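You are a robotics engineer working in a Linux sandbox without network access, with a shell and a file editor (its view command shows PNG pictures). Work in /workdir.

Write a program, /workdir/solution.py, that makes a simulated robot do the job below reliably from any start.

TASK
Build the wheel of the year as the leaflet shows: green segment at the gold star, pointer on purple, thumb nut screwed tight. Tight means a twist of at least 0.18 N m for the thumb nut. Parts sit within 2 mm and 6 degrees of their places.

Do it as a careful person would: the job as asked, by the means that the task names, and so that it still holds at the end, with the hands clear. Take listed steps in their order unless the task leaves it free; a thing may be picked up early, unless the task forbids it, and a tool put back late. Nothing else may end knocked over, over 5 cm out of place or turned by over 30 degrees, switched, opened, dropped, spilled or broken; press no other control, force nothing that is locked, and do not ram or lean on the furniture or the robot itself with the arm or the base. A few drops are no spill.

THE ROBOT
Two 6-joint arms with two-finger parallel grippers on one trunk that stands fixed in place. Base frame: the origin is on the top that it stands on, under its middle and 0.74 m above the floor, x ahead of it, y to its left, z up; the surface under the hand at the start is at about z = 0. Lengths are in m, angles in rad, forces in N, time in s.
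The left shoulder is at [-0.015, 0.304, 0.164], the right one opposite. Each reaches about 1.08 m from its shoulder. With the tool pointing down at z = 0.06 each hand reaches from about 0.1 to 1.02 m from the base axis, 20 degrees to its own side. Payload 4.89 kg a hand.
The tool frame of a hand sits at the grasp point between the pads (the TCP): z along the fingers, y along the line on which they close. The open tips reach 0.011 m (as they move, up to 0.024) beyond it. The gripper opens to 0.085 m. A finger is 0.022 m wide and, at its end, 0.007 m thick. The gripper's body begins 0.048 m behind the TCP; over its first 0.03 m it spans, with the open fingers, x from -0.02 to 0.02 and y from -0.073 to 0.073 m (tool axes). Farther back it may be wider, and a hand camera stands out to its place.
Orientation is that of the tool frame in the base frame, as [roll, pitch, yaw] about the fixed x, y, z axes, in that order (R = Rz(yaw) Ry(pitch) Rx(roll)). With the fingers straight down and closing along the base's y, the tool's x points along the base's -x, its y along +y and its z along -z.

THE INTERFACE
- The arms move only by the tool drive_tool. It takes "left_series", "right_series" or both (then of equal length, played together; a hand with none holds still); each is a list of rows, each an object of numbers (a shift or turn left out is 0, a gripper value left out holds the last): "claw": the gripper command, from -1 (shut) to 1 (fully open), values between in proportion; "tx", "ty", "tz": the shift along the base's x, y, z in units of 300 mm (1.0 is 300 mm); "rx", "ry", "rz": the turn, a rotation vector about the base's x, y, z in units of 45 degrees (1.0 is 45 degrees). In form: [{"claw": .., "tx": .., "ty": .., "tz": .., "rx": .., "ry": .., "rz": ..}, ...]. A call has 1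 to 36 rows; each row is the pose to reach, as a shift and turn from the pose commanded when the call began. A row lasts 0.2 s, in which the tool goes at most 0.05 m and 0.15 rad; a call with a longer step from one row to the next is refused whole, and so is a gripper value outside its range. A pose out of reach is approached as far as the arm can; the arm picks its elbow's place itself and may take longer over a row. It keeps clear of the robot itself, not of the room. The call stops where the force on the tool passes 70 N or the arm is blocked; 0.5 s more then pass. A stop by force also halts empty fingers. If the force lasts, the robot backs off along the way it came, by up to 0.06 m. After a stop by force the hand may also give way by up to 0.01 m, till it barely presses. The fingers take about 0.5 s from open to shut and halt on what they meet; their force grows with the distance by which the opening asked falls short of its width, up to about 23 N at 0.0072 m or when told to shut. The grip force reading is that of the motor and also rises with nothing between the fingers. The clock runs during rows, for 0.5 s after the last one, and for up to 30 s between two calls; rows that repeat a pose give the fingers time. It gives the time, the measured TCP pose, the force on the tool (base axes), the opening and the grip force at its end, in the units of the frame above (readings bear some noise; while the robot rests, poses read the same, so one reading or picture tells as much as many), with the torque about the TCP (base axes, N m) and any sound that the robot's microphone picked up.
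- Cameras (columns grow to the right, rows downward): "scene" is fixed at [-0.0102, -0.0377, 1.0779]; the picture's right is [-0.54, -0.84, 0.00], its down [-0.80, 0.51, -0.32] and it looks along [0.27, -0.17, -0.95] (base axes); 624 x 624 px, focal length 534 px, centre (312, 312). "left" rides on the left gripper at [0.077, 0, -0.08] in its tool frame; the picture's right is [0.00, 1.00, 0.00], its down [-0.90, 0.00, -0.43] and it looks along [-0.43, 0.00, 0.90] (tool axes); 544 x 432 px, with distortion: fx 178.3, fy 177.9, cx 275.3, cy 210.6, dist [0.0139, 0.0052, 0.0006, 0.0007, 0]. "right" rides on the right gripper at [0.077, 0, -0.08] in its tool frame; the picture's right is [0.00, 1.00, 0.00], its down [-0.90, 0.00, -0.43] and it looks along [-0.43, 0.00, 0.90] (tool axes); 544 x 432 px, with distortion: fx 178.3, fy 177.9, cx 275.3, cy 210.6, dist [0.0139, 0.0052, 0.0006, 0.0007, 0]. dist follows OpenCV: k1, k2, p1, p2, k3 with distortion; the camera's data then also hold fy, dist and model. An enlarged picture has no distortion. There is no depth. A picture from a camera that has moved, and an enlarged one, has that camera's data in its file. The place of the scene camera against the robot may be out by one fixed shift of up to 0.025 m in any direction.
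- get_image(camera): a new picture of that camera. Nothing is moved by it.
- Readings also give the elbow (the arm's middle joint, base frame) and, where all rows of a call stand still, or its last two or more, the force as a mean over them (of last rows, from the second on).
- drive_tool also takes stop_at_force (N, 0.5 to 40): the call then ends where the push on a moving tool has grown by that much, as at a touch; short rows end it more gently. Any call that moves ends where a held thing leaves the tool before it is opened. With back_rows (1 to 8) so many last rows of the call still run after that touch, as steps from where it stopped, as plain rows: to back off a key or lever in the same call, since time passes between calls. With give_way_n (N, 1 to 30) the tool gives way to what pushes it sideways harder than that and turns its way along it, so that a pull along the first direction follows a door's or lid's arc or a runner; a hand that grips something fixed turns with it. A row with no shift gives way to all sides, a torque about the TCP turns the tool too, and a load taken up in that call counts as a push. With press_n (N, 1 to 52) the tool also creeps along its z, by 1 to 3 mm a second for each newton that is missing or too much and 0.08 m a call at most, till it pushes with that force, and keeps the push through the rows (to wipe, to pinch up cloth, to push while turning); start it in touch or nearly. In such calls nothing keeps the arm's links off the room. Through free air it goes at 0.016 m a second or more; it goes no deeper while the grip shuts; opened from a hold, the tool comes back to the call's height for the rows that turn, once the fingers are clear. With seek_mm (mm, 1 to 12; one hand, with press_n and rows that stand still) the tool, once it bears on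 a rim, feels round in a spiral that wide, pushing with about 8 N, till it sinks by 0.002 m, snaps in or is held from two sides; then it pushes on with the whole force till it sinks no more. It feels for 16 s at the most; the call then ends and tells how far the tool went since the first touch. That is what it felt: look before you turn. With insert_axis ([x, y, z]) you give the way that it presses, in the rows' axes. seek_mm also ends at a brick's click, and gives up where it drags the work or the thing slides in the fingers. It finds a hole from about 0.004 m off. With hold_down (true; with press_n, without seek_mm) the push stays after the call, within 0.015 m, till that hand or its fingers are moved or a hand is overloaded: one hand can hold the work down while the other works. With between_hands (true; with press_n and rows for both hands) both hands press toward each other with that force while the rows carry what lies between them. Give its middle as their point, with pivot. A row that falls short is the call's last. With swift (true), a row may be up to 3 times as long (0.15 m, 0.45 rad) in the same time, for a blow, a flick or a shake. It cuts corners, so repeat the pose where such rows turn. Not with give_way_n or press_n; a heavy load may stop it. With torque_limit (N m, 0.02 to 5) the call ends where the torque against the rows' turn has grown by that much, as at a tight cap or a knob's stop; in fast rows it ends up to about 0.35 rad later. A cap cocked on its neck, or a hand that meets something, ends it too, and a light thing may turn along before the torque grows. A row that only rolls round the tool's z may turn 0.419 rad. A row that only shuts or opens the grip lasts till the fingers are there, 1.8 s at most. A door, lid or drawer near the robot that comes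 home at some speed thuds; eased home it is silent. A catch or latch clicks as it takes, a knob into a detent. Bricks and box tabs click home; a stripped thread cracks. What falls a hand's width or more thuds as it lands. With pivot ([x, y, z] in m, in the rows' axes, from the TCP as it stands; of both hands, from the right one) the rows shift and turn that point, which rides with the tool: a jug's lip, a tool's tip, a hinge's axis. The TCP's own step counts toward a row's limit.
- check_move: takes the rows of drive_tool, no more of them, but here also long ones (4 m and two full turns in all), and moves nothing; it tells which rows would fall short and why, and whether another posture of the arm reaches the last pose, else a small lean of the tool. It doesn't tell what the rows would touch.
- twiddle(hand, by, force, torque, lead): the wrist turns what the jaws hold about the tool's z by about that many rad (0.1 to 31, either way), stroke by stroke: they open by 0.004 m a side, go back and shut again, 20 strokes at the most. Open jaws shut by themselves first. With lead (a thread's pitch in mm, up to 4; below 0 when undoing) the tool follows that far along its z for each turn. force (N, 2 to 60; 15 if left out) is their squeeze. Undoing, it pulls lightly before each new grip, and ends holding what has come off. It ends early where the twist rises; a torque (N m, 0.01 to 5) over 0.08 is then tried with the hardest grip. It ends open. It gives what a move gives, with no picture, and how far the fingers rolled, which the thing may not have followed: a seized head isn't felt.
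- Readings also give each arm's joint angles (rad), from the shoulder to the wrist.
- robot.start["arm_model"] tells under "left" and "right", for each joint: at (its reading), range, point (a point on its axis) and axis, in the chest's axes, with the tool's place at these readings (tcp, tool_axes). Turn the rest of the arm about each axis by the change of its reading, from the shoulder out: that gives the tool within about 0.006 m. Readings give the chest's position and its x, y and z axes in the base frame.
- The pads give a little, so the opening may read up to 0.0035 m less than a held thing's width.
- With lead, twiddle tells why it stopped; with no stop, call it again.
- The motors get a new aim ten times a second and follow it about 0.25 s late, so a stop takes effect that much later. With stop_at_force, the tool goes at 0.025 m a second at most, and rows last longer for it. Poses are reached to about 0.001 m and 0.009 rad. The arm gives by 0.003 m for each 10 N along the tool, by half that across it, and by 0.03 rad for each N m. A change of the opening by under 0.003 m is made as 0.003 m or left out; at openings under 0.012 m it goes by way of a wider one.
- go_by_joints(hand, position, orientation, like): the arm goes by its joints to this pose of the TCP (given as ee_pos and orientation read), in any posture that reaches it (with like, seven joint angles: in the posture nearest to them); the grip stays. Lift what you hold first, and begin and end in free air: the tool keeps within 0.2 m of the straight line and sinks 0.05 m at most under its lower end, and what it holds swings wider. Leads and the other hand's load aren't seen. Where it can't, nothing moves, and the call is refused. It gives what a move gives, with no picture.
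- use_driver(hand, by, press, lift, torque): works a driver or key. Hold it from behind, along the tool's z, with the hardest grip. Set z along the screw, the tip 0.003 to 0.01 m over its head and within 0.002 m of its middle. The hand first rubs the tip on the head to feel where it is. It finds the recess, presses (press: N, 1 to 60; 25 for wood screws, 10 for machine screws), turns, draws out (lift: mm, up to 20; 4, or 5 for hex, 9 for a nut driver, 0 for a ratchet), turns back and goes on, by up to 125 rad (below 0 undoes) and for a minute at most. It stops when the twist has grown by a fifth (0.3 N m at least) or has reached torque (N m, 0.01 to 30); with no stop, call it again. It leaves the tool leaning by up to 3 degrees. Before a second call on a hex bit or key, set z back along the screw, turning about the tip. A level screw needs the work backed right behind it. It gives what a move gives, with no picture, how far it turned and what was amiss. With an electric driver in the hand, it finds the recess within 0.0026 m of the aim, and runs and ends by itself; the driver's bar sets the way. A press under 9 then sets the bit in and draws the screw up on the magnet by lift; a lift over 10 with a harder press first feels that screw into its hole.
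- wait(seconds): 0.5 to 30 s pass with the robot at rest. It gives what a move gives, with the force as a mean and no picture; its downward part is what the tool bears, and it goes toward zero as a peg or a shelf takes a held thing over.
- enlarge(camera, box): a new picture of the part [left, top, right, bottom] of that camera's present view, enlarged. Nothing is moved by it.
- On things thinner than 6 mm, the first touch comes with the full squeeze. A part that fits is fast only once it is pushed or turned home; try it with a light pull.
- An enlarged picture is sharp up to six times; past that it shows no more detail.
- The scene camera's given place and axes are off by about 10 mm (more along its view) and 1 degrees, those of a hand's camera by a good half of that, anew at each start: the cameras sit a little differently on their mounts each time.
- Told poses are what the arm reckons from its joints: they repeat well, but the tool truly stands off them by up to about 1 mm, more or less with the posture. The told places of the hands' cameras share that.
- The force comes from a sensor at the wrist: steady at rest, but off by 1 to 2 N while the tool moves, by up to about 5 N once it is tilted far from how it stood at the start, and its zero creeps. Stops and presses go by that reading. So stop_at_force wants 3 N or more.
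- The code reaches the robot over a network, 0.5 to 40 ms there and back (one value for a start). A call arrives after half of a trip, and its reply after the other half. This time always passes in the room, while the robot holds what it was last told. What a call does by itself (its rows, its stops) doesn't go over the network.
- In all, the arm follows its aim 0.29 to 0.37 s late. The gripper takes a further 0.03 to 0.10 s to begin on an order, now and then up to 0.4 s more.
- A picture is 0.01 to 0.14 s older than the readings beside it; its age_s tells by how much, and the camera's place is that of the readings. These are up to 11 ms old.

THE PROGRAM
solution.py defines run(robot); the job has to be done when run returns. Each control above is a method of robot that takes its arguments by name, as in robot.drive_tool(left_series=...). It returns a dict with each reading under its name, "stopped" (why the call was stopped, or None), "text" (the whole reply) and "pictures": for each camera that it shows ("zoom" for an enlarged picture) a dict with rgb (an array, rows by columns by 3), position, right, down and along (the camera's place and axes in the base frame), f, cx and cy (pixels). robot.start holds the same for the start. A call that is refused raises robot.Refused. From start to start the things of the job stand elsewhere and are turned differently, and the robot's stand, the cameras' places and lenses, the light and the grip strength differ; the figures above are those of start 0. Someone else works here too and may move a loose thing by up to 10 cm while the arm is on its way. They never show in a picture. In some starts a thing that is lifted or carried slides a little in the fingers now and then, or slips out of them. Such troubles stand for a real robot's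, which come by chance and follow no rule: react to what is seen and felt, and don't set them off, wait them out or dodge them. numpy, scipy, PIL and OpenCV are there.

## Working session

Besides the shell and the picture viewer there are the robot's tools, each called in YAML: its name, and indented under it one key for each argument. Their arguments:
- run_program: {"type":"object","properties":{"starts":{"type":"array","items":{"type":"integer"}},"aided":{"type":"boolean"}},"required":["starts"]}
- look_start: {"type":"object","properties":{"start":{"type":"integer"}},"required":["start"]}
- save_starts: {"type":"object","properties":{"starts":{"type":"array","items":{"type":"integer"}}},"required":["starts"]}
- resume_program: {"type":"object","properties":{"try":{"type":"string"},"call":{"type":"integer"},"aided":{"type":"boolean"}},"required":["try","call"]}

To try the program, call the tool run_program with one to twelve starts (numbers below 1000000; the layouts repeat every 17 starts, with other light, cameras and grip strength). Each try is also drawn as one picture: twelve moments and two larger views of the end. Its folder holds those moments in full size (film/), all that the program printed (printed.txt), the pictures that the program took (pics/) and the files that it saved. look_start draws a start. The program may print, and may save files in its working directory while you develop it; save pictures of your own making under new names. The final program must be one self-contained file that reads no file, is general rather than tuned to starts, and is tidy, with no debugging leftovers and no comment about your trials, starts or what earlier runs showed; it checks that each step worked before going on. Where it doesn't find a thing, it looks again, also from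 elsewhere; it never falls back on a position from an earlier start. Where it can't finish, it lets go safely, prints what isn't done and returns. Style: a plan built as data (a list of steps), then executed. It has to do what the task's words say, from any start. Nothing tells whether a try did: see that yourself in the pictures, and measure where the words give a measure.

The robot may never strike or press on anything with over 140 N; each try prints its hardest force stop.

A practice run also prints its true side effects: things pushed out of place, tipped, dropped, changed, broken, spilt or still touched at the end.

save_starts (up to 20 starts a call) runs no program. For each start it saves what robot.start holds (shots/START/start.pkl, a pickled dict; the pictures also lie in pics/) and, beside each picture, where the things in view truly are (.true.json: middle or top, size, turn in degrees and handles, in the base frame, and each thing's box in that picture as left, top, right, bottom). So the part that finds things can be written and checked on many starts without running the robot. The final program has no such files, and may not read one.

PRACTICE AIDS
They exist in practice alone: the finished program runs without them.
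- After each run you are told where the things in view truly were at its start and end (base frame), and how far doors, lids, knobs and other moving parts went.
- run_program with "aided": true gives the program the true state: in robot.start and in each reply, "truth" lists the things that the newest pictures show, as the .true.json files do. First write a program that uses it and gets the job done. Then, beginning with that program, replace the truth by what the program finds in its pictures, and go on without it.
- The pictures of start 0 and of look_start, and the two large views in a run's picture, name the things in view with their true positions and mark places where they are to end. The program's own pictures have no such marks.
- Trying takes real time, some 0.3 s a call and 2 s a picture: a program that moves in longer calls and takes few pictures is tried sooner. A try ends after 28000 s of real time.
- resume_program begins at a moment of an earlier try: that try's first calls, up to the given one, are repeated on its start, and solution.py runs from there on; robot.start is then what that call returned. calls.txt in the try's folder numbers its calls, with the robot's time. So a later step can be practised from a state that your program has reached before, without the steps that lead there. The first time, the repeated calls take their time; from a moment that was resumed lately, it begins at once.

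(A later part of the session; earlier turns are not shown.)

```bash
cd /workdir && cat src/f_job.py; cat build.sh dbg.py dbg_drop.py dbg_flip.py
```

```text
# ---------------------------------------------------------------- the job

ATTEMPTS = 12
CARRY_HEIGHT = 0.048  # of a carried part's underside
# Heights above its seat at which a part is lined up, may first touch, and comes to rest unturned.
HOVER = {SEGMENT: 0.028, POINTER: 0.029, NUT: 0.020}
ENTRY = {SEGMENT: 0.0175, POINTER: 0.012, NUT: 0.0125}
REST = {SEGMENT: 0.0, POINTER: 0.0, NUT: 0.007}
TWIST, PITCH = 0.26, 0.00125
# How far a part is tipped at a time. The pointer is stood on its tip, and topples the rest of the way.
TIPPING = {POINTER_OVER: 1.92, NUT_OVER: np.pi / 2, NUT_ON_SIDE: np.pi / 2}

# Where the hands look from, for the left arm: x, y, yaw. The right arm's are mirrored.
LOOKOUTS = ((0.38, 0.04, 0.0), (0.40, 0.38, 1.4), (0.22, -0.25, -1.5))
MORE_LOOKOUTS = ((0.28, 0.22, 2.2), (0.48, 0.25, 0.3), (0.42, 0.55, 0.6), (0.30, -0.34, -0.4), (0.25, 0.0, 2.0))
# Yaw and offsets from the disc's middle for the pictures that calibrate a camera.
CALIBRATION = ((1.0, 0.02, 0.04, 0.14), (0.3, 0.02, -0.05, 0.11), (-0.4, 0.03, 0.05, 0.12), (-1.0, 0.02, -0.04, 0.15),
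               (0.0, 0.02, 0.0, 0.2))


@dataclass
class Load:
    """A part in the fingers, and its pose in the tool frame."""
    part: Part
    hold: np.ndarray


class Builder:
    def __init__(self, robot):
        self.robot = robot
        self.arms = {side: Arm(robot, side) for side in ("left", "right")}
        self.arm = self.arms["left"]
        self.bench = Bench()
        self.grips = {shape: grips_of(shape) for shape in LIES}
        self.grips_used = Counter()
        self.load = None
        self.losses = []  # the places where parts have gone missing

    # ---- getting about

    def get_ready(self):
        for arm in sorted(self.arms.values(), key=lambda arm: abs(arm.pose[1, 3])):
            arm.stand_aside()

    def work_with(self, arm, place=None):
        """Makes room for an arm to work at a place, or anywhere."""
        other = self.arms["right" if arm.side == "left" else "left"]
        if place is None or max(other.sign * pose[1, 3] for pose in (place, self.bench.disc)) > 0.13:
            if not other.parked and not arm.parked:
                arm.stand_aside()
            other.park()
        other.stand_aside()
        arm.unpark()
        self.arm = arm

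    def travel(self, target):
        """Goes to a pose by the lowest, shortest way that is in reach and clear of the clutter."""
        arm, load = self.arm, self.load
        floor = max(CARRY_HEIGHT - (target @ load.hold)[2, 3], 0) + target[2, 3] if load else 0.11
        usual = self.bench.crowding([arm.pose, target]).max()

        def cost(option):
            way, detour = option
            crossing = arm.path(way[1:4]) or [target]
            hits_stud = bool(load) and self.bench.hits_stud([pose @ load.hold for pose in crossing])
            return np.maximum(self.bench.crowding(crossing) - usual, 0).sum() + detour + 100 * hits_stud

        for way, _ in sorted(arm.ways_to(target, floor), key=cost):
            if arm.can_follow(way):
                return arm.follow(way)
        raise OutOfReach(f"the {arm.side} arm has no way to {target[:3, 3].round(2)}")

    def visit(self, poses):
        """Goes to each of the poses that is in reach, and yields there."""
        for pose in poses:
            try:
                self.travel(pose)
            except OutOfReach:
                continue
            yield pose

    def withdraw(self):
        self.clear_hand()
        self.arm.stand_aside()

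    # ---- looking

    def lookouts(self, places):
        return [shift(x, self.arm.sign * y, HIGH) @ turn(z=self.arm.sign * yaw) @ DOWN for x, y, yaw in places]

    def viewpoints(self, place):
        """Poses that show a place from several sides."""
        yaw = heading(self.arm.pose @ DOWN) - 0.5 * self.arm.polar(self.arm.pose)[3]
        poses = [shift(*place[:2, 3]) @ turn(z=yaw + spin) @ shift(0.02, 0, 0.2) @ DOWN
                 for spin in (0.6, -0.6, -1.7, 1.7, 2.8)]
        return [pose if self.bench.crowding([pose])[0] < 0.5 else at_height(pose, HIGH) for pose in poses]

    def sight_disc(self, poses):
        for pose in self.visit(poses + self.lookouts(LOOKOUTS + MORE_LOOKOUTS)):
            below = shift(*apply(pose, (0.05, 0, 0))[:2])
            view = self.arm.look(below, 0.28)
            disc, quality = find_disc(view, below, 0.22)
            if quality > FAIR:
                return view, disc
        raise Setback("the disc is not to be seen")

    def find_disc_again(self):
        _, disc = self.sight_disc(self.viewpoints(self.bench.disc)[:2])
        self.bench.move_disc(on_table(disc))

    def calibrate(self):
        arm = self.arm
        arm.mount_error = np.eye(4)
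        view, disc = self.sight_disc([])
        around = apply(disc, np.c_[circle(DISC_RADIUS + 0.02, count=90), np.zeros(90)])
        arm.table_colour = chroma(np.median(view.colours(around), axis=0))
        sightings = [(view, disc)]
        middle = shift(*disc[:2, 3])
        for _ in self.visit([middle @ turn(z=yaw) @ shift(*offset) @ DOWN for yaw, *offset in CALIBRATION]):
            arm.mount_error, disc = solve_mount(sightings)
            view = arm.look(middle, 0.13)
            seen, quality = find_disc(view, disc, 0.03)
            if quality > SURE and gap(seen, disc) < 0.02 and abs(wrap(heading(seen) - heading(disc))) < 0.1:
                sightings.append((view, seen))
            if len(sightings) == 5:
                break
        if len(sightings) < 4:
            raise Setback(f"too few clear pictures to calibrate the {arm.side} camera")
        arm.mount_error, self.bench.disc = solve_mount(sightings)

    def look_both_ways(self):
        for across in (-0.16, 0.16):
            centre = shift(*apply(self.arm.pose, (0.04, across, 0))[:2])
            view = self.arm.look(centre, 0.19)
            self.bench.scan(view, centre, 0.24)
            self.bench.map_clutter(view)

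    def survey(self, side):
        self.work_with(self.arms[side])
        self.calibrate()
        for _ in self.visit(self.lookouts(LOOKOUTS)):
            self.look_both_ways()

    def look_round(self, shape, place):
        """Looks round a place for a stray part, however it lies. Tells whether there is one."""
        centre, views = shift(*place[:2, 3]), []
        for _ in self.visit(self.viewpoints(centre)):
            views.append(self.arm.look(centre, 0.14))
            if len(views) > 1 and self.bench.scan_for_stray(views, LIES[shape], centre, 0.13):
                return True
        return False

    def search(self, name):
        """Looks over the whole table, then where a part last went missing and on the disc, until it is found."""
        for arm in sorted(self.arms.values(), key=lambda arm: arm is not self.arm):
            self.work_with(arm)
            for _ in self.visit(self.lookouts(MORE_LOOKOUTS + LOOKOUTS)):
                self.look_both_ways()
                if self.bench.part(name):
                    return
            for place in (*self.losses[-1:], self.bench.disc):
                if self.look_round(SHAPES[name], place) and self.bench.part(name):
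                    return
        raise Setback(f"the {name} part is not to be seen")

    def find_again(self, part, place):
        """Forgets a part that is not where it was thought to be, and looks for it round a place."""
        self.bench.parts.remove(part)
        self.losses.append(place)
        self.look_round(part.shape, place)

    def check_place(self, part):
        """Sees from close by where a loose part lies, and which way up. Tells how far off it was."""
        view, before, fits = self.arm.look(part.pose, 0.06), part.pose, []
        for shape in LIES[part.shape]:
            guesses = [before, *candidates(view, shape, before, 0.02, 2, np.radians(np.arange(-20, 21, 5)))]
            fits.append((*best_fit([view], shape, guesses, IN_PLANE, (0.002, 0.004)), shape))
        pose, quality, shape = max(fits, key=lambda result: result[1])
        if quality < SURE:
            self.find_again(part, before)
            raise Setback("the part was not where it had been seen")
        part.shape = shape
        part.seen(view, pose, quality, close=True)
        return gap(before, pose)

    def is_seated(self, view, shape, seat):
        pose, quality = fit([view], shape, seat, IN_PLANE, 0.002)
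        return quality > FAIR and gap(pose, seat) < 0.0018 and np.linalg.norm(rotation_between(seat, pose)) < 0.08

    # ---- handling

    def plan_grip(self, name, part, grips, goal):
        """Brings out an arm that can take the part to its goal, and gives the best grip for that."""
        def strain(arm):
            radius = arm.polar(part.pose @ DOWN)[1]
            return max(radius - 0.85, 0.26 - radius, 0), radius

        def cost(grip):
            poses = [place @ grip.pose for place in (part.pose, goal)]
            rolls = sum(self.arm.polar(pose)[3] ** 2 for pose in poses)
            return (self.bench.crowding(poses).sum() + 1000 * self.bench.obstruction(part, grip) + 2000 * grip.wobble
                    + 10 * grip.lean + 0.02 * rolls + 0.5 * self.grips_used[name, grip])

        for arm in sorted(self.arms.values(), key=strain) if grips else ():
            self.work_with(arm, part.pose)
            for grip in sorted(grips, key=cost):
                poses = [place @ grip.pose for place in (part.pose, goal)]
                if all(arm.can_reach(shift(z=0.065) @ pose, pose) for pose in poses):
                    self.grips_used[name, grip] += 1
                    return grip
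        raise OutOfReach(f"neither arm reaches the {name} part")

    def pick(self, name, part, grip):
        arm, shape = self.arm, part.shape
        self.travel(shift(z=0.065) @ part.pose @ grip.pose)
        self.check_place(part)
        for _ in range(3):
            arm.glide(part.pose @ shift(z=part.shape.height + 0.005) @ grip.pose, opening=grip.opening)
            if self.check_place(part) < 0.003:
                break
        if part.shape is not shape:
            raise Setback(f"from close by, the {name} part lies another way up")
        if self.bench.part(name) is not part:
            raise Setback(f"from close by, this is not the {name} part")
        arm.glide(part.pose @ grip.pose, 0.004, stop_at_force=5)
        if (inverse(part.pose) @ arm.pose)[2, 3] - grip.pose[2, 3] < shape.height - 0.006:
            arm.set_opening(0)
            if -0.004 - 8 * grip.wobble < arm.opening - grip.width < 0.004:
                self.load, arm.laden = Load(part, inverse(arm.pose) @ part.pose), True
                arm.glide(shift(z=0.025) @ arm.pose, 0.015)
                return
        part.missed_grips += 1
        self.let_go(grip.opening)
        raise Setback(f"the fingers did not get round the {name} part")

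    def fetch(self, name, part):
        """Takes up a part so that it can be seated. One that lies awkwardly is moved out first."""
        def grip_for_seating():
            grips = [grip for grip in self.grips[part.shape]
                     if grip.can_seat and self.bench.obstruction(part, grip) < 0.004 and part.missed_grips < 2]
            return self.plan_grip(name, part, grips, self.bench.seat(name))

        try:
            grip = grip_for_seating()
        except OutOfReach:
            self.move(name, part, self.free_spot(part))
            grip = grip_for_seating()
        self.pick(name, part, grip)

    def move(self, name, part, spot):
        self.pick(name, part, self.plan_grip(name, part, self.grips[part.shape], spot))
        self.set_down(spot)

    def turning_spot(self, part, grip):
        """A clear spot beside the disc, from which a leaning hand reaches out over the disc."""
        def cost(spot):
            lack = [0.16 - gap(spot, other.pose) for other in self.bench.others(part)]
            lack += [0.3 - np.linalg.norm(spot[:2, 3] - arm.base) for arm in self.arms.values()]
            return self.bench.crowding([spot @ grip.pose])[0] + 100 * max(*lack, 0) + gap(spot, part.pose)

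        bearings = np.radians(np.outer((1, -1), np.arange(50, 91, 5))).ravel()
        return min((shift(*self.bench.disc[:2, 3]) @ turn(z=bearing) @ shift(0.3) for bearing in bearings), key=cost)

    def turn_over(self, name, part):
        """Tips a part that lies the wrong way up: the hand takes it leaning far over, and rolls round."""
        shape = part.shape
        grip = Grip(shape, np.pi, 1.0)
        spot = self.turning_spot(part, grip)
        self.move(name, part, spot)
        self.work_with(self.arms["left" if heading(spot) > 0 else "right"], spot)
        self.pick(name, part, grip)
        tipped = turn(y=TIPPING[shape]) @ shift(z=-shape.height / 2)
        self.load.hold = self.load.hold @ inverse(tipped) @ shift(z=apply(tipped, shape.corners)[:, 2].min())
        self.set_down(spot @ turn(z=np.pi))
        if shape is NUT_OVER:
            part.shape = NUT_ON_SIDE  # it keeps its heading, so that the next turn goes the same way
        else:
            self.find_again(part, part.pose)

    def free_spot(self, part):
        return self.bench.free_spot(part, [arm.base for arm in self.arms.values()])

    def let_go(self, opening=None):
        arm = self.arm
        self.load, arm.laden = None, False
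        arm.set_opening(opening or arm.opening + 0.012)
        arm.glide(shift(z=0.06) @ arm.pose)

    def set_down(self, spot):
        """Puts the held part down at a spot, turned if need be; failing that, right where it is."""
        arm, part, grasp = self.arm, self.load.part, inverse(self.load.hold)
        next(self.visit(shift(z=0.025) @ spot @ turn(z=spin) @ grasp for spin in (0, 1, -1, 2, -2)), None)
        part.pose, part.missed_grips = on_table(arm.pose @ self.load.hold), 0
        arm.glide(shift(z=-0.001) @ part.pose @ grasp, 0.002, stop_at_force=4)
        self.let_go()

    def clear_hand(self):
        """After a setback: puts a held part down, or finds a dropped one."""
        arm, load = self.arm, self.load
        if not load:
            return
        arm.read(self.robot.wait(seconds=0.5))
        if arm.opening < EMPTY:
            self.let_go(FULL_OPENING)
            self.find_again(load.part, arm.pose)
        else:
            self.set_down(self.free_spot(load.part))

    def measure_hold(self, view):
        """Finds the held part in a picture; it may have slid or tipped in the fingers."""
        load, shape = self.load, self.load.part.shape
        guesses = [shift(z=-slide) @ self.arm.pose @ load.hold @ turn(y=tip)
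                   for slide, tip in product((0, 0.004, 0.008), (0, -0.2, 0.2))]
        held, quality = best_fit([view], shape, guesses, FREE if shape is NUT else IN_FINGERS, (0.002, 0.006))
        if quality < SURE:
            raise Setback("the part is not seen in the fingers")
        load.hold = inverse(self.arm.pose) @ held
        return held

    def hover_pose(self, name):
        return shift(z=HOVER[SHAPES[name]]) @ self.bench.seat(name) @ inverse(self.load.hold)

    def line_up(self, name):
        """Brings the held part exactly above its seat, by seeing both in one picture."""
        arm = self.arm
        for _ in range(5):
            view = arm.look(shift(*(arm.pose[:3, 3] + self.bench.disc[:3, 3]) / 2), 0.1)
            held = self.measure_hold(view)
            if not self.bench.fit_disc(view.without((SHAPES[name], held))):
                self.find_disc_again()
                self.travel(self.hover_pose(name))
                continue
            goal = self.hover_pose(name)
            if gap(arm.pose, goal) < 0.0012 and np.linalg.norm(rotation_between(arm.pose, goal)) < 0.03:
                return
            arm.glide(goal)
        raise Setback(f"the {name} part cannot be lined up with its seat")

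    def lower_home(self, name):
        """Lowers the part onto its seat, feeling its way if it catches. Tells whether it got there."""
        arm, shape = self.arm, SHAPES[name]
        home = self.bench.seat(name) @ inverse(self.load.hold)

        def is_home():
            return arm.pose[2, 3] - home[2, 3] < REST[shape] + 0.0028

        heights = np.r_[ENTRY[shape], np.arange(ENTRY[shape], REST[shape] - 0.004, -0.002)]
        arm.drive([shift(z=z) @ home for z in heights], stop_at_force=5)
        if not is_home():
            arm.drive([arm.pose] * 3, press_n=12, seek_mm=2, insert_axis=[0, 0, -1])
        return is_home()

    def place(self, name):
        self.travel(self.hover_pose(name))
        for _ in range(3):
            self.line_up(name)
            if self.lower_home(name):
                return
            self.arm.glide(at_height(self.arm.pose, self.hover_pose(name)[2, 3]), 0.01)
        raise Setback(f"the {name} part does not go onto its seat")

    def mount(self, name):
        self.clear_hand()
        if not self.bench.part(name):
            self.search(name)
        part = self.bench.part(name)
        if part.shape is not SHAPES[name]:
            self.turn_over(name, part)
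            raise Setback(f"the {name} part lay the wrong way up, and has been turned")
        self.fetch(name, part)
        self.place(name)
        if part.shape is NUT:
            self.turn_nut(2 * np.pi)
        self.let_go()
        part.pose = shift(z=max(REST[part.shape] - PITCH, 0)) @ self.bench.seat(name)
        part.mounted = True
        view = self.arm.look(part.pose, 0.06)
        if not self.is_seated(view, part.shape, part.pose) and self.doubtful({name: part.pose}):
            self.find_again(part, part.pose)
            raise Setback(f"the {name} part is not seated")

    # ---- the nut

    def turn_nut(self, angle):
        """Screws the nut down by an angle, or up if below 0. Tells whether it has become tight."""
        reply = self.robot.twiddle(hand=self.arm.side, by=float(angle), force=15, torque=TWIST,
                                   lead=float(1000 * PITCH * np.sign(angle)))
        return "torque asked for" in (self.arm.read(reply)["stopped"] or "")

    def nut_height(self):
        """How far the nut stands above its seat."""
        self.travel(shift(*self.bench.disc[:2, 3], 0.135) @ turn(z=heading(self.arm.pose @ DOWN)) @ DOWN)
        view = self.arm.look(self.bench.disc, 0.11)
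        if not self.bench.fit_disc(view):
            self.find_disc_again()
            raise Setback("the disc was not where it had been seen")
        seat = self.bench.seat("nut")
        pose, quality = best_fit([view], NUT, [shift(z=z) @ seat for z in (0, 0.003, 0.006)], UP_AND_DOWN, [0.002])
        if quality < FAIR:
            raise Setback("the nut is not seen on the stud")
        self.bench.part("nut").pose = pose
        return pose[2, 3] - seat[2, 3]

    def work_nut(self, angle):
        """Turns the nut where it stands and lets go. Tells whether it has held the twist twice over."""
        arm = self.arm
        grip = Grip(NUT, heading(arm.pose @ DOWN))
        target = shift(*self.bench.part("nut").pose[:3, 3]) @ shift(z=0.003) @ grip.pose
        arm.glide(shift(z=0.02) @ target, opening=grip.opening)
        arm.glide(target, 0.004, stop_at_force=5)
        tight = self.turn_nut(angle) and self.turn_nut(np.copysign(1.5, angle))
        self.let_go()
        return tight

    def tighten(self):
        height = self.nut_height()
        for _ in range(4):
            tight = self.work_nut(min(2 * np.pi * (height / PITCH + 1), 20))
            height = self.nut_height()
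            if tight and height < 0.002:
                return
            if tight:
                self.work_nut(-2 * np.pi)
                raise Setback("the nut binds before it is down")
        raise Setback("the nut does not become tight")

    # ---- checking

    def doubtful(self, places):
        """The names of those parts that no picture of the wheel shows in their places."""
        places = {name: inverse(self.bench.disc) @ pose for name, pose in places.items()}
        for _ in self.visit(self.viewpoints(self.bench.disc)):
            view = self.arm.look(self.bench.disc, 0.12)
            if not self.bench.fit_disc(view):
                self.find_disc_again()
                continue
            places = {name: pose for name, pose in places.items()
                      if not self.is_seated(view, SHAPES[name], self.bench.disc @ pose)}
            if not places:
                break
        return list(places)

    def inspect(self, *names):
        amiss = self.doubtful({name: self.bench.seat(name) for name in names})
        if amiss and "pointer" not in names:
            for name in amiss:
                if self.bench.part(name):
                    self.bench.part(name).mounted = False
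                self.mount(name)
        if amiss:
            raise Setback("not seen in place: " + ", ".join(amiss))


def carry_out(builder, step, *arguments):
    """Attempts a step until it has worked. Tells whether it has."""
    for _ in range(ATTEMPTS):
        try:
            getattr(builder, step)(*arguments)
            return True
        except (Setback, builder.robot.Refused) as setback:
            print(step, *arguments, "-", setback)
    return False


def run(robot):
    builder = Builder(robot)
    for index, step in enumerate(PLAN):
        if not carry_out(builder, *step):
            carry_out(builder, "withdraw")
            print("Not done:", "; ".join(" ".join(step) for step in PLAN[index:] if step != ("withdraw",)))
            return
    print("The wheel is built: segments and pointer seen in place, thumb nut tight.")
#!/bin/sh
cd /workdir
cat src/[a-z]_*.py > solution.py
[ "$1" = final ] || cat dbg.py >> solution.py
python3 -m pyflakes solution.py 2>/dev/null; python3 -m py_compile solution.py; wc -l solution.py


# ======================= development logging
import pickle as _pk, time as _tm, inspect as _ins
_LOG = []; _TR = {}; _T = [0.0]; _F = open("log.txt", "w"); _t0 = _tm.time()
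def _p(*a): print(f"{_T[0]:6.1f}", *a, file=_F, flush=True)
def _v6(p): return np.round(np.r_[p[:3, 3] * 1000, np.degrees(Rotation.from_matrix(p[:3, :3]).as_euler("xyz"))], 1).tolist()
_View, _fit, _run = View, fit, run
class View(_View):
    def __init__(s, picture, arm):
        super().__init__(picture, arm)
        st = [f.function for f in _ins.stack()[2:4]]
        pic = {k: v for k, v in picture.items() if k != "rgb"}
        s.idx = len(_LOG)
        _LOG.append(dict(tag=st[0], side=arm.side, pic=pic, png=cv2.imencode(".png", s.rgb)[1], tool=arm.pose, opening=arm.opening, err=arm.mount_error, table=arm.table_colour, fits=[], t=_T[0], truth={k: v for k, v in _TR.items()}))
def fit(views, shape, guess, leeway, reach=0.004):
    pose, q = _fit(views, shape, guess, leeway, reach); view = views[-1]
    fr = _ins.currentframe().f_back
    while fr.f_code.co_name.startswith("<"): fr = fr.f_back
    if fr.f_code.co_name == "_best_fit0": return pose, q
    who = fr.f_code.co_name
    nm = {SEGMENT: "SEGMENT", POINTER: "POINTER", NUT: "NUT", POINTER_OVER: "POINTER_OVER", NUT_OVER: "NUT_OVER", NUT_ON_SIDE: "NUT_ON_SIDE", DISC: "DISC", RIM: "RIM"}.get(shape, "?")
    if q > 0.5 or who not in ("scan", "find_disc", "scan_for_stray", "fit_anyhow"):
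        _LOG[view.idx]["fits"].append((nm, guess, pose, q))
    if who not in ("scan", "find_disc", "scan_for_stray", "fit_anyhow") and not who.startswith("<"):
        _p(f"  fit#{view.idx} {who} {nm} q={q:.2f}", _v6(pose), "d", _v6(inverse(guess) @ pose))
    return pose, q
_best_fit0 = best_fit
_best_fit0.__code__ = _best_fit0.__code__.replace(co_name="_best_fit0")
def best_fit(views, shape, guesses, leeway, reaches):
    pose, q = _best_fit0(views, shape, guesses, leeway, reaches); view = views[-1]
    who = _ins.currentframe().f_back.f_code.co_name
    nm = {SEGMENT: "SEGMENT", POINTER: "POINTER", NUT: "NUT", POINTER_OVER: "POINTER_OVER", NUT_OVER: "NUT_OVER", NUT_ON_SIDE: "NUT_ON_SIDE", DISC: "DISC", RIM: "RIM"}.get(shape, "?")
    if who == "scan_for_stray" and q > 0.5: _LOG[view.idx]["fits"].append((nm, guesses[0], pose, q))
    if who not in ("scan_for_stray", "fit_anyhow"):
        _LOG[view.idx]["fits"].append((nm, guesses[0], pose, q))
        _p(f"  fit#{view.idx} {who} {nm} q={q:.2f}", _v6(pose), "d", _v6(inverse(guesses[0]) @ pose))
    return pose, q
class _R:
    def __init__(s, r): s._r = r; s.start = r.start; s.Refused = r.Refused
    def __getattr__(s, n):
        f = getattr(s._r, n)
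        def g(**k):
            try: o = f(**k)
            except s._r.Refused as e:
                _p("REFUSED", n, e); raise
            _T[0] = o.get("t", _T[0])
            for t in o.get("truth", []): _TR[t["name"]] = t
            if n == "check_move":
                if "every row" not in o["text"]: _p("  check:", o["text"][:200].replace("\n", " | "))
            elif n != "enlarge":
                h = k.get("hand") or ("left" if "left_series" in k else "right" if "right_series" in k else _B[0].arm.side)
                ex = [l for l in o["text"].split("\n") if not l.startswith(("head pan", "stopped in row", "left_", "right_", "t:", "chest", "left joints", "right joints"))]
                who = [f.function for f in _ins.stack()[1:5] if f.function not in ("drive", "glide", "follow")][:2]
                _p(n[:5], h[0], "/".join(who), len(k.get(h + "_series", [])), np.round(np.array(o[h + "_ee_pos"]) * 1000, 1).tolist(), "w", o[h + "_width"], "F", o[h + "_wrist_force"], "j6", o[h + "_joint angles"][6], (o["stopped"] or "").split("; the commanded")[0], " | ".join(ex)[:700])
            return o
        return g
def _wrap(name):
    f = getattr(Builder, name)
    def g(s, *a):
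        _p("==", name, *[x for x in a if isinstance(x, str)], f"real {_tm.time() - _t0:.0f}")
        _B[0] = s
        try: r = f(s, *a)
        except Exception as e:
            _p("!!", name, repr(e)); raise
        if name == "plan_grip": _p("   grip", s.arm.side, _v6(r.pose @ DOWN), round(r.width, 3), "part", _v6(a[1].pose), np.round(a[1].colour, 2))
        if name == "survey": _p("   mount", _v6(s.arms[a[0]].mount_error), "disc", _v6(s.bench.disc), "missing", [n for n in SHAPES if not s.bench.part(n)], len(s.bench.parts))
        if name == "find_again": _p("   last part", _v6(s.bench.parts[-1].pose), LIES[s.bench.parts[-1].shape].index(s.bench.parts[-1].shape), np.round(list(s.bench.parts[-1].evidence.values()), 2), [(_TR[k]["centre"], _TR[k]["tilt"]) for k in ("pointer", "thumb nut") if k in _TR])
        return r
    setattr(Builder, name, g)
_B = [None]
for _n in ("survey", "mount", "plan_grip", "tighten", "inspect", "search", "find_again", "set_down", "find_disc_again", "turn_over"): _wrap(_n)
ATTEMPTS = 12
def run(robot):
    try: _run(_R(robot))
    finally:
        b = _B[0] and _B[0].bench
        _pk.dump(dict(log=_LOG, room=b and b.room.astype(np.float16), parts=b and [(p.pose, p.colour, p.certainty) for p in b.parts]), open("dbg.pkl", "wb"))
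        print(f"real {_tm.time() - _t0:.0f} s, {len(_LOG)} views")

# ======================= development: let go of parts on purpose to exercise the recovery
_place = Builder.place
_dropped = set()
def _drop_place(s, name):
    rng = np.random.default_rng(int(abs(s.bench.disc[0, 3]) * 1e6) + len(_dropped))
    if name in DROP_NAMES and name not in _dropped:
        _dropped.add(name)
        r = 0.012 if name in ("pointer", "nut") and rng.random() < 0.5 else 0.05
        off = shift(*rng.uniform(-r, r, 2), 0.004)
        target = off @ s.hover_pose(name)
        if s.bench.hits_stud([target @ s.load.hold]): target = shift(z=0.058 - (target @ s.load.hold)[2, 3]) @ target
        s.travel(target)
        _p("== DROP", name, _v6(inverse(s.bench.disc) @ s.arm.pose @ s.load.hold))
        s.arm.laden = False
        s.arm.set_opening(s.arm.opening + 0.012)
        s.arm.glide(shift(z=0.04) @ s.arm.pose)
        s.arm.set_opening(0)
        raise Setback("dropped on purpose")
    return _place(s, name)
Builder.place = _drop_place
DROP_NAMES = ("green", "yellow", "red", "purple", "pointer", "nut")

# ======================= development: turn parts the wrong way up on purpose, to exercise turn_over
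TIPPING[POINTER], TIPPING[NUT] = TIPPING[POINTER_OVER], np.pi / 2
def _upset(s, name):
    s.clear_hand()
    if not s.bench.part(name): s.search(name)
    part = s.bench.part(name)
    if part.shape is SHAPES[name]:
        s.turn_over(name, part)
Builder.upset = _upset
_wrap("upset")
if SHORT:
    PLAN = PLAN[:3] + [("upset", "pointer"), ("mount", "pointer"), ("upset", "nut"), ("mount", "nut"), ("tighten",), ("withdraw",)]
else:
    _i = PLAN.index(("mount", "pointer"))
    PLAN = PLAN[:_i] + [("upset", "pointer"), ("mount", "pointer"), ("upset", "nut")] + PLAN[_i + 1:]
```

```bash
cd /workdir && cp -r src src_v6 && ./build.sh && cat dbg_drop.py >> solution.py && python3 -m py_compile solution.py && cat summ.py fin.py && nproc && uptime
```

```text
1366 solution.py
import sys,re,glob
for d in sorted(glob.glob(f'/workdir/runs/{sys.argv[1]}*')):
    print('##',d.split('/')[-1]); line=''; minq={}
    for l in open(d+'/log.txt'):
        t=l.split()
        if '== mount' in l or '== tighten' in l or '== inspect' in l: print(line) if line else 0; line=f'{t[0]} {t[3] if t[2]=="mount" else t[2]}:'
        elif '   mount' in l: print(l.strip())
        elif '   grip' in l: m=re.search(r'grip (\w)\w+ \[(.*?)\] (\S+)',l); v=m[2].split(', '); line+=f' {m[1]}(lean {abs(float(v[4])):.0f},w{m[3][2:]})'
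        elif 'lower_home' in l: line+=' low%s'%re.search(r'\[.*?, .*?, (.*?)\]',l)[1]
        elif 'line_up/' in l: line+=' adj'
        elif '== set_down' in l or '== find_' in l or '== search' in l: line+=' '+t[2].upper()
        elif 'left the tool' in l: line+=' SLIP@%s %s'%(t[3],re.search(r'\[.*?\]',l)[0])
        elif 'last part' in l: line+=' found'+re.search(r'\[.*?\]',l)[0]
        elif '!!' in l and t[2]!='plan_grip': line+=' !!'+l.split('(',1)[1][1:45]
        elif 'twidd' in l: line+=' tw(%s,%s)'%(re.search(r'rolled: (\S+)',l)[1],'T' if 'torque asked' in l else '')
        elif 'REFUSED' in l: line+=' '+l[:150]
        if 'fit#' in l:
            q=float(re.search(r'q=(\S+)',l)[1]); k=t[2]
            if k=='nut_height': line+=' h%s'%re.search(r'\[.*?, .*?, (.*?),',l)[1]
            if k=='measure_hold':
                dd=[float(x) for x in re.search(r' d \[(.*?)\]',l)[1].split(',')]
                if max(map(abs,dd[:3]))>2 or max(map(abs,dd[3:]))>3: line+=f' slid{dd}'
            minq.setdefault(k,[]).append(q)
        if 'sound' in l or 'heard' in l or 'thud' in l or 'crack' in l: line+=' SOUND '+l[-80:].strip()
        m=re.search(r' F \[(.*?)\]',l)
        if m and max(abs(float(x)) for x in m[1].split(','))>6: line+=f' F[{m[1]}]@{t[3]}'
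    print(line); print('   q:',{k:sorted(v)[:3] for k,v in minq.items()})
import sys,glob,pickle
for f in sorted(glob.glob(f'/workdir/runs/{sys.argv[1]}*/dbg.pkl')):
    t=pickle.load(open(f,'rb'))['log'][-1]['truth']
    print(f.split('/')[-2],{k[:7]:v['tilt'] for k,v in t.items() if v['tilt']>1 and k!='leaflet'})
2
 14:13:41 up  7:24,  0 users,  load average: 0.00, 0.20, 0.63
```

run_program:
  starts: [70,71,73,75,77,79,81,83]
  aided: true

```text
start 70: the program ran to its end; ended at 968 s after 547 calls; force stops 0; side effects: none; picture: runs/022_start70/film.png
truly, at the start (base frame, m): slate disc middle [0.341, -0.066, 0.027], turned -100.0 degrees; yule segment middle [0.108, -0.277, 0.008], turned 67.0 degrees; imbolc segment middle [0.355, 0.25, 0.008], turned -179.0 degrees; ostara segment middle [0.418, -0.439, 0.008], turned 117.0 degrees; beltane segment middle [0.142, 0.122, 0.008], turned -103.0 degrees; litha segment middle [0.299, 0.144, 0.008], turned -98.0 degrees; lammas segment middle [0.235, -0.453, 0.008], turned 106.0 degrees; mabon segment middle [0.191, 0.225, 0.008], turned 147.0 degrees; samhain segment middle [0.324, -0.273, 0.008], turned -151.0 degrees; pointer middle [0.471, 0.179, 0.005], turned -145.0 degrees; thumb nut middle [0.478, -0.285, 0.009], turned -129.0 degrees; leaflet middle [0.623, -0.12, 0.133], turned -91.0 degrees; glitter jar middle [0.51, -0.6, 0.026], turned -90.0 degrees; pigment bottle middle [0.45, -0.67, 0.061], turned -90.0 degrees; pigment bottle middle [0.37, -0.65, 0.061], turned -98.0 degrees
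truly, at the end (base frame, m): slate disc middle [0.339, -0.067, 0.027], turned -100.0 degrees; yule segment middle [0.415, -0.08, 0.024], turned -101.0 degrees; imbolc segment middle [0.383, -0.13, 0.024], turned -146.0 degrees; ostara segment middle [0.325, -0.142, 0.024], turned 170.0 degrees; beltane segment middle [0.276, -0.11, 0.024], turned 125.0 degrees; litha segment middle [0.263, -0.053, 0.024], turned 79.0 degrees; lammas segment middle [0.295, -0.003, 0.024], turned 35.0 degrees; mabon segment middle [0.353, 0.009, 0.024], turned -11.0 degrees; samhain segment middle [0.402, -0.023, 0.024], turned -55.0 degrees; pointer middle [0.359, -0.053, 0.038], turned -56.0 degrees; thumb nut middle [0.339, -0.067, 0.051], turned -163.0 degrees; journal middle [0.39, 0.541, 0.009], turned -101.0 degrees; pigment bottle middle [0.37, -0.65, 0.061], turned -98.0 degrees; glitter jar middle [0.51, -0.6, 0.026], turned -90.0 degrees; pigment bottle middle [0.45, -0.67, 0.061], turned -90.0 degrees; leaflet middle [0.623, -0.12, 0.133], turned -91.0 degrees
mount green - dropped on purpose
mount white - from close by, this is not the white part
mount yellow - dropped on purpose
mount pink - the part has slipped from the fingers
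mount red - dropped on purpose
mount purple - dropped on purpose
mount purple - the part has slipped from the fingers
mount pointer - dropped on purpose
mount nut - dropped on purpose
The wheel is built: segments and pointer seen in place, thumb nut tight.
real 1472 s, 111 views

start 71: the program ran to its end; ended at 642 s after 659 calls; force stops 0; side effects: none; picture: runs/022_start71/film.png
truly, at the start (base frame, m): slate disc middle [0.27, 0.055, 0.027], turned -93.0 degrees; yule segment middle [0.223, -0.154, 0.008], turned 68.0 degrees; imbolc segment middle [0.376, 0.364, 0.008], turned -130.0 degrees; ostara segment middle [0.312, -0.263, 0.008], turned 38.0 degrees; beltane segment middle [0.085, 0.235, 0.008], turned 2.0 degrees; litha segment middle [0.332, 0.248, 0.008], turned -93.0 degrees; lammas segment middle [0.022, -0.193, 0.008], turned 30.0 degrees; mabon segment middle [0.171, 0.355, 0.008], turned 94.0 degrees; samhain segment middle [0.387, -0.159, 0.008], turned -80.0 degrees; pointer middle [0.483, 0.283, 0.005], turned -39.0 degrees; thumb nut middle [0.42, -0.262, 0.009], turned -60.0 degrees; leaflet middle [0.629, -0.018, 0.133], turned -106.0 degrees; glitter jar middle [0.51, -0.5, 0.026], turned -90.0 degrees
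truly, at the end (base frame, m): slate disc middle [0.27, 0.056, 0.027], turned -93.0 degrees; yule segment middle [0.346, 0.052, 0.024], turned -92.0 degrees; imbolc segment middle [0.321, -0.002, 0.024], turned -138.0 degrees; ostara segment middle [0.266, -0.021, 0.024], turned 177.0 degrees; beltane segment middle [0.213, 0.004, 0.024], turned 132.0 degrees; litha segment middle [0.193, 0.06, 0.024], turned 87.0 degrees; lammas segment middle [0.218, 0.113, 0.024], turned 42.0 degrees; mabon segment middle [0.274, 0.133, 0.024], turned -2.0 degrees; samhain segment middle [0.327, 0.107, 0.024], turned -48.0 degrees; pointer middle [0.254, 0.084, 0.034], turned -54.0 degrees; thumb nut middle [0.42, -0.262, 0.009], turned -60.0 degrees; pigment bottle middle [0.37, -0.55, 0.061], turned -98.0 degrees; pigment bottle middle [0.45, -0.57, 0.061], turned -90.0 degrees; glitter jar middle [0.51, -0.5, 0.026], turned -90.0 degrees; journal middle [0.39, 0.64, 0.009], turned -101.0 degrees
mount green - dropped on purpose
mount yellow - dropped on purpose
mount red - dropped on purpose
mount purple - dropped on purpose
mount pointer - dropped on purpose
mount pointer - the fingers did not get round the pointer part
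mount pointer - the fingers did not get round the pointer part
mount pointer - the fingers did not get round the pointer part
mount pointer - the fingers did not get round the pointer part
mount pointer - the fingers did not get round the pointer part
mount pointer - the fingers did not get round the pointer part
mount pointer - the fingers did not get round the pointer part
mount pointer - the fingers did not get round the pointer part
mount pointer - the fingers did not get round the pointer part
mount pointer - the fingers did not get round the pointer part
mount pointer - the fingers did not get round the pointer part
Not done: mount pointer; mount nut; tighten; inspect green white yellow pink orange red blue purple pointer nut
real 1089 s, 102 views

start 73: the program ran to its end; ended at 852 s after 505 calls; force stops 0; side effects: none; picture: runs/022_start73/film.png
truly, at the start (base frame, m): slate disc middle [0.335, -0.105, 0.027], turned -87.0 degrees; yule segment middle [0.24, -0.3, 0.008], turned -82.0 degrees; imbolc segment middle [0.285, 0.22, 0.008], turned 8.0 degrees; ostara segment middle [0.233, -0.527, 0.008], turned 82.0 degrees; beltane segment middle [0.167, 0.105, 0.008], turned -105.0 degrees; litha segment middle [0.297, 0.147, 0.008], turned 178.0 degrees; lammas segment middle [0.208, -0.401, 0.008], turned -122.0 degrees; mabon segment middle [0.122, 0.229, 0.008], turned 113.0 degrees; samhain segment middle [0.42, -0.313, 0.008], turned -75.0 degrees; pointer middle [0.452, 0.125, 0.005], turned -155.0 degrees; thumb nut middle [0.385, -0.413, 0.009], turned -157.0 degrees; leaflet middle [0.63, -0.135, 0.133], turned -84.0 degrees; glitter jar middle [0.51, -0.65, 0.026], turned -90.0 degrees; pigment bottle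 middle [0.37, -0.7, 0.061], turned -98.0 degrees; pigment bottle middle [0.45, -0.72, 0.061], turned -90.0 degrees
truly, at the end (base frame, m): slate disc middle [0.334, -0.105, 0.027], turned -87.0 degrees; yule segment middle [0.411, -0.101, 0.024], turned -87.0 degrees; imbolc segment middle [0.391, -0.157, 0.024], turned -132.0 degrees; ostara segment middle [0.338, -0.183, 0.024], turned -177.0 degrees; beltane segment middle [0.282, -0.163, 0.024], turned 138.0 degrees; litha segment middle [0.257, -0.11, 0.024], turned 93.0 degrees; lammas segment middle [0.276, -0.054, 0.024], turned 48.0 degrees; mabon segment middle [0.33, -0.028, 0.024], turned 3.0 degrees; samhain segment middle [0.385, -0.048, 0.024], turned -42.0 degrees; pointer middle [0.35, -0.088, 0.038], turned -42.0 degrees; thumb nut middle [0.334, -0.105, 0.051], turned -154.0 degrees; journal middle [0.39, 0.491, 0.009], turned -101.0 degrees; pigment bottle middle [0.37, -0.7, 0.061], turned -98.0 degrees; leaflet middle [0.63, -0.135, 0.133], turned -84.0 degrees; glitter jar middle [0.51, -0.65, 0.026], turned -90.0 degrees
mount green - dropped on purpose
mount yellow - dropped on purpose
mount pink - the part was not where it had been seen
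mount red - dropped on purpose
mount purple - dropped on purpose
mount pointer - dropped on purpose
mount nut - dropped on purpose
mount nut - the fingers did not get round the nut part
mount nut - the nut part lay the wrong way up, and has been turned
The wheel is built: segments and pointer seen in place, thumb nut tight.
real 1339 s, 108 views

start 75: the program ran to its end; ended at 709 s after 542 calls; force stops 0; side effects: none; picture: runs/022_start75/film.png
truly, at the start (base frame, m): slate disc middle [0.271, 0.01, 0.027], turned -87.0 degrees; yule segment middle [0.195, -0.209, 0.008], turned -82.0 degrees; imbolc segment middle [0.383, 0.314, 0.008], turned 4.0 degrees; ostara segment middle [0.491, -0.299, 0.008], turned 74.0 degrees; beltane segment middle [0.161, 0.213, 0.008], turned 152.0 degrees; litha segment middle [0.455, 0.108, 0.008], turned -70.0 degrees; lammas segment middle [0.177, -0.338, 0.008], turned 30.0 degrees; mabon segment middle [0.139, 0.298, 0.008], turned 6.0 degrees; samhain segment middle [0.359, -0.221, 0.008], turned -106.0 degrees; pointer middle [0.428, 0.215, 0.005], turned 91.0 degrees; thumb nut middle [0.443, -0.164, 0.009], turned 131.0 degrees; leaflet middle [0.641, 0.043, 0.133], turned -84.0 degrees; glitter jar middle [0.51, -0.55, 0.026], turned -90.0 degrees
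truly, at the end (base frame, m): slate disc middle [0.272, 0.01, 0.027], turned -87.0 degrees; yule segment middle [0.348, 0.014, 0.024], turned -87.0 degrees; imbolc segment middle [0.329, -0.042, 0.024], turned -132.0 degrees; ostara segment middle [0.275, -0.067, 0.024], turned -177.0 degrees; beltane segment middle [0.22, -0.048, 0.024], turned 138.0 degrees; litha segment middle [0.195, 0.006, 0.024], turned 92.0 degrees; lammas segment middle [0.214, 0.062, 0.024], turned 48.0 degrees; mabon segment middle [0.268, 0.087, 0.024], turned 3.0 degrees; samhain segment middle [0.323, 0.067, 0.024], turned -42.0 degrees; pointer middle [0.29, 0.026, 0.038], turned -47.0 degrees; thumb nut middle [0.237, 0.025, 0.03], turned 84.0 degrees; pigment bottle middle [0.37, -0.6, 0.061], turned -98.0 degrees; glitter jar middle [0.51, -0.55, 0.026], turned -90.0 degrees; pigment bottle middle [0.45, -0.62, 0.061], turned -90.0 degrees; journal middle [0.39, 0.59, 0.009], turned -101.0 degrees
mount green - dropped on purpose
mount yellow - dropped on purpose
mount red - dropped on purpose
mount purple - dropped on purpose
mount purple - the part was not where it had been seen
mount pointer - dropped on purpose
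mount nut - dropped on purpose
mount nut - the fingers did not get round the nut part
mount nut - the fingers did not get round the nut part
mount nut - the fingers did not get round the nut part
mount nut - the part was not where it had been seen
mount nut - the part was not where it had been seen
mount nut - the fingers did not get round the nut part
mount nut - the fingers did not get round the nut part
mount nut - the fingers did not get round the nut part
mount nut - the fingers did not get round the nut part
mount nut - the fingers did not get round the nut part
mount nut - the fingers did not get round the nut part
Not done: mount nut; tighten; inspect green white yellow pink orange red blue purple pointer nut
real 999 s, 117 views

start 77: the program ran to its end; ended at 585 s after 512 calls; force stops 0; side effects: none; picture: runs/022_start77/film.png
truly, at the start (base frame, m): slate disc middle [0.34, -0.006, 0.027], turned -94.0 degrees; imbolc segment middle [0.331, 0.371, 0.008], turned -71.0 degrees; ostara segment middle [0.357, -0.32, 0.008], turned -73.0 degrees; beltane segment middle [0.247, 0.206, 0.008], turned 140.0 degrees; litha segment middle [0.392, 0.182, 0.008], turned -87.0 degrees; lammas segment middle [0.167, -0.278, 0.008], turned -123.0 degrees; samhain segment middle [0.364, -0.212, 0.008], turned -81.0 degrees; pointer middle [0.511, 0.322, 0.005], turned -6.0 degrees; thumb nut middle [0.456, -0.243, 0.009], turned -59.0 degrees; leaflet middle [0.655, 0.048, 0.133], turned -93.0 degrees; glitter jar middle [0.51, -0.55, 0.026], turned -90.0 degrees; pigment bottle middle [0.45, -0.62, 0.061], turned -90.0 degrees
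truly, at the end (base frame, m): slate disc middle [0.308, 0.034, 0.027], turned -90.0 degrees; yule segment middle [0.386, 0.035, 0.024], turned -90.0 degrees; imbolc segment middle [0.363, -0.019, 0.024], turned -135.0 degrees; ostara segment middle [0.309, -0.043, 0.024], turned -180.0 degrees; beltane segment middle [0.254, -0.021, 0.024], turned 135.0 degrees; litha segment middle [0.232, 0.034, 0.024], turned 90.0 degrees; lammas segment middle [0.254, 0.089, 0.024], turned 46.0 degrees; mabon segment middle [0.308, 0.111, 0.024], turned 0.0 degrees; samhain segment middle [0.362, 0.089, 0.024], turned -44.0 degrees; pointer middle [0.309, 0.069, 0.035], turned -78.0 degrees; thumb nut middle [0.456, -0.243, 0.009], turned -59.0 degrees; pigment bottle middle [0.37, -0.6, 0.061], turned -98.0 degrees; glitter jar middle [0.51, -0.55, 0.026], turned -90.0 degrees; pigment bottle middle [0.45, -0.62, 0.061], turned -90.0 degrees; journal middle [0.39, 0.59, 0.009], turned -101.0 degrees
survey left - too few clear pictures to calibrate the left camera
mount green - dropped on purpose
mount yellow - dropped on purpose
mount red - dropped on purpose
mount purple - dropped on purpose
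mount pointer - dropped on purpose
mount pointer - the fingers did not get round the pointer part
mount pointer - the fingers did not get round the pointer part
mount pointer - the fingers did not get round the pointer part
mount pointer - the fingers did not get round the pointer part
mount pointer - the fingers did not get round the pointer part
mount pointer - the fingers did not get round the pointer part
mount pointer - the fingers did not get round the pointer part
mount pointer - the fingers did not get round the pointer part
mount pointer - the fingers did not get round the pointer part
mount pointer - the fingers did not get round the pointer part
mount pointer - the fingers did not get round the pointer part
Not done: mount pointer; mount nut; tighten; inspect green white yellow pink orange red blue purple pointer nut
real 936 s, 110 views

start 79: the program ran to its end; ended at 724 s after 547 calls; force stops 0; side effects: none; picture: runs/022_start79/film.png
truly, at the start (base frame, m): slate disc middle [0.289, 0.002, 0.027], turned -98.0 degrees; imbolc segment middle [0.38, 0.345, 0.008], turned -80.0 degrees; ostara segment middle [0.322, -0.306, 0.008], turned -148.0 degrees; beltane segment middle [0.198, 0.206, 0.008], turned -93.0 degrees; litha segment middle [0.3, 0.236, 0.008], turned -114.0 degrees; mabon segment middle [0.173, 0.364, 0.008], turned 17.0 degrees; samhain segment middle [0.302, -0.201, 0.008], turned -109.0 degrees; pointer middle [0.381, 0.208, 0.005], turned 168.0 degrees; thumb nut middle [0.447, -0.218, 0.009], turned -117.0 degrees; glitter jar middle [0.51, -0.55, 0.026], turned -90.0 degrees; leaflet middle [0.595, -0.096, 0.133], turned -94.0 degrees; pigment bottle middle [0.45, -0.62, 0.061], turned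 -90.0 degrees; pigment bottle middle [0.37, -0.6, 0.061], turned -98.0 degrees
truly, at the end (base frame, m): slate disc middle [0.289, 0.001, 0.027], turned -98.0 degrees; yule segment middle [0.365, -0.01, 0.024], turned -98.0 degrees; imbolc segment middle [0.335, -0.06, 0.024], turned -143.0 degrees; ostara segment middle [0.278, -0.075, 0.024], turned 171.0 degrees; beltane segment middle [0.228, -0.045, 0.024], turned 127.0 degrees; litha segment middle [0.213, 0.011, 0.024], turned 82.0 degrees; lammas segment middle [0.243, 0.062, 0.024], turned 37.0 degrees; mabon segment middle [0.3, 0.077, 0.024], turned -8.0 degrees; samhain segment middle [0.35, 0.047, 0.024], turned -53.0 degrees; pointer middle [0.283, 0.034, 0.034], turned -69.0 degrees; thumb nut middle [0.447, -0.218, 0.009], turned -117.0 degrees; pigment bottle middle [0.37, -0.6, 0.061], turned -98.0 degrees; glitter jar middle [0.51, -0.55, 0.026], turned -90.0 degrees; pigment bottle middle [0.45, -0.62, 0.061], turned -90.0 degrees; journal middle [0.39, 0.59, 0.009], turned -101.0 degrees; leaflet middle [0.595, -0.096, 0.133], turned -94.0 degrees
mount green - dropped on purpose
mount yellow - dropped on purpose
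mount red - dropped on purpose
mount purple - dropped on purpose
mount pointer - dropped on purpose
mount pointer - the fingers did not get round the pointer part
mount pointer - the fingers did not get round the pointer part
mount pointer - the fingers did not get round the pointer part
mount pointer - the fingers did not get round the pointer part
mount pointer - the fingers did not get round the pointer part
mount pointer - the fingers did not get round the pointer part
mount pointer - the fingers did not get round the pointer part
mount pointer - the fingers did not get round the pointer part
mount pointer - the fingers did not get round the pointer part
mount pointer - the fingers did not get round the pointer part
mount pointer - the fingers did not get round the pointer part
Not done: mount pointer; mount nut; tighten; inspect green white yellow pink orange red blue purple pointer nut
real 1059 s, 108 views

start 81: the program ran to its end; ended at 685 s after 509 calls; force stops 0; side effects: none; picture: runs/022_start81/film.png
truly, at the start (base frame, m): slate disc middle [0.268, 0.048, 0.027], turned -91.0 degrees; yule segment middle [0.03, -0.199, 0.008], turned -23.0 degrees; imbolc segment middle [0.303, 0.388, 0.008], turned 133.0 degrees; ostara segment middle [0.366, -0.316, 0.008], turned -143.0 degrees; beltane segment middle [0.074, 0.135, 0.008], turned 173.0 degrees; litha segment middle [0.207, 0.24, 0.008], turned -77.0 degrees; lammas segment middle [0.248, -0.401, 0.008], turned 54.0 degrees; mabon segment middle [0.019, 0.284, 0.008], turned -138.0 degrees; samhain segment middle [0.262, -0.172, 0.008], turned -120.0 degrees; pointer middle [0.312, 0.271, 0.005], turned 178.0 degrees; thumb nut middle [0.421, -0.182, 0.009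], turned 153.0 degrees; leaflet middle [0.578, 0.167, 0.133], turned -95.0 degrees; glitter jar middle [0.46, -0.5, 0.026], turned -90.0 degrees; pigment bottle middle [0.4, -0.57, 0.061], turned -90.0 degrees
truly, at the end (base frame, m): slate disc middle [0.268, 0.048, 0.027], turned -91.0 degrees; yule segment middle [0.345, 0.047, 0.024], turned -91.0 degrees; imbolc segment middle [0.322, -0.006, 0.024], turned -136.0 degrees; ostara segment middle [0.267, -0.029, 0.024], turned 180.0 degrees; beltane segment middle [0.213, -0.005, 0.024], turned 134.0 degrees; litha segment middle [0.191, 0.05, 0.024], turned 90.0 degrees; lammas segment middle [0.214, 0.104, 0.024], turned 45.0 degrees; mabon segment middle [0.269, 0.126, 0.024], turned -1.0 degrees; samhain segment middle [0.323, 0.102, 0.024], turned -45.0 degrees; pointer middle [0.298, 0.034, 0.034], turned -33.0 degrees; thumb nut middle [0.421, -0.182, 0.009], turned 153.0 degrees; pigment bottle middle [0.32, -0.55, 0.061], turned -98.0 degrees; glitter jar middle [0.46, -0.5, 0.026], turned -90.0 degrees; pigment bottle middle [0.4, -0.57, 0.061], turned -90.0 degrees; leaflet middle [0.578, 0.167, 0.133], turned -95.0 degrees; journal middle [0.34, 0.64, 0.009], turned -101.0 degrees
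mount green - dropped on purpose
mount white - from close by, this is not the white part
mount yellow - dropped on purpose
mount red - dropped on purpose
mount red - the part has slipped from the fingers
mount purple - dropped on purpose
mount pointer - dropped on purpose
mount pointer - the fingers did not get round the pointer part
mount pointer - the fingers did not get round the pointer part
mount pointer - the fingers did not get round the pointer part
mount pointer - the fingers did not get round the pointer part
mount pointer - the fingers did not get round the pointer part
mount pointer - the fingers did not get round the pointer part
mount pointer - the fingers did not get round the pointer part
mount pointer - the fingers did not get round the pointer part
mount pointer - the fingers did not get round the pointer part
mount pointer - the fingers did not get round the pointer part
mount pointer - the fingers did not get round the pointer part
Not done: mount pointer; mount nut; tighten; inspect green white yellow pink orange red blue purple pointer nut
real 1032 s, 110 views

start 83: the program ran to its end; ended at 1171 s after 699 calls; force stops 0; side effects: none; picture: runs/022_start83/film.png
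truly, at the start (base frame, m): slate disc middle [0.227, 0.002, 0.027], turned -97.0 degrees; imbolc segment middle [0.282, 0.349, 0.008], turned -126.0 degrees; ostara segment middle [0.272, -0.311, 0.008], turned -112.0 degrees; beltane segment middle [0.044, 0.194, 0.008], turned -169.0 degrees; lammas segment middle [0.019, -0.29, 0.008], turned 173.0 degrees; mabon segment middle [0.027, 0.292, 0.008], turned -25.0 degrees; samhain segment middle [0.278, -0.199, 0.008], turned -93.0 degrees; pointer middle [0.515, 0.228, 0.005], turned 3.0 degrees; thumb nut middle [0.357, -0.19, 0.009], turned -79.0 degrees; leaflet middle [0.533, -0.081, 0.133], turned -98.0 degrees; glitter jar middle [0.41, -0.55, 0.026], turned -90.0 degrees
truly, at the end (base frame, m): slate disc middle [0.225, -0.001, 0.027], turned -97.0 degrees; yule segment middle [0.301, -0.01, 0.024], turned -97.0 degrees; imbolc segment middle [0.272, -0.061, 0.024], turned -142.0 degrees; ostara segment middle [0.215, -0.077, 0.024], turned 173.0 degrees; beltane segment middle [0.164, -0.049, 0.024], turned 128.0 degrees; litha segment middle [0.148, 0.008, 0.024], turned 83.0 degrees; lammas segment middle [0.177, 0.06, 0.024], turned 39.0 degrees; mabon segment middle [0.234, 0.075, 0.024], turned -7.0 degrees; samhain segment middle [0.285, 0.047, 0.024], turned -52.0 degrees; pointer middle [0.244, 0.014, 0.038], turned -52.0 degrees; thumb nut middle [0.225, -0.001, 0.051], turned 35.0 degrees; glitter jar middle [0.41, -0.55, 0.026], turned -90.0 degrees; pigment bottle middle [0.35, -0.62, 0.061], turned -90.0 degrees; pigment bottle middle [0.27, -0.6, 0.061], turned -98.0 degrees; journal middle [0.29, 0.591, 0.009], turned -101.0 degrees; leaflet middle [0.533, -0.081, 0.133], turned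 -98.0 degrees
mount green - dropped on purpose
mount yellow - dropped on purpose
mount red - dropped on purpose
mount red - the part was not where it had been seen
mount blue - the part was not where it had been seen
mount purple - dropped on purpose
mount purple - the part has slipped from the fingers
mount pointer - the part has slipped from the fingers
mount nut - dropped on purpose
mount nut - the part has slipped from the fingers
mount nut - the fingers did not get round the nut part
mount nut - the part has slipped from the fingers
mount nut - the part has slipped from the fingers
mount nut - the nut part lay the wrong way up, and has been turned
The wheel is built: segments and pointer seen in place, thumb nut tight.
real 1795 s, 132 views
```

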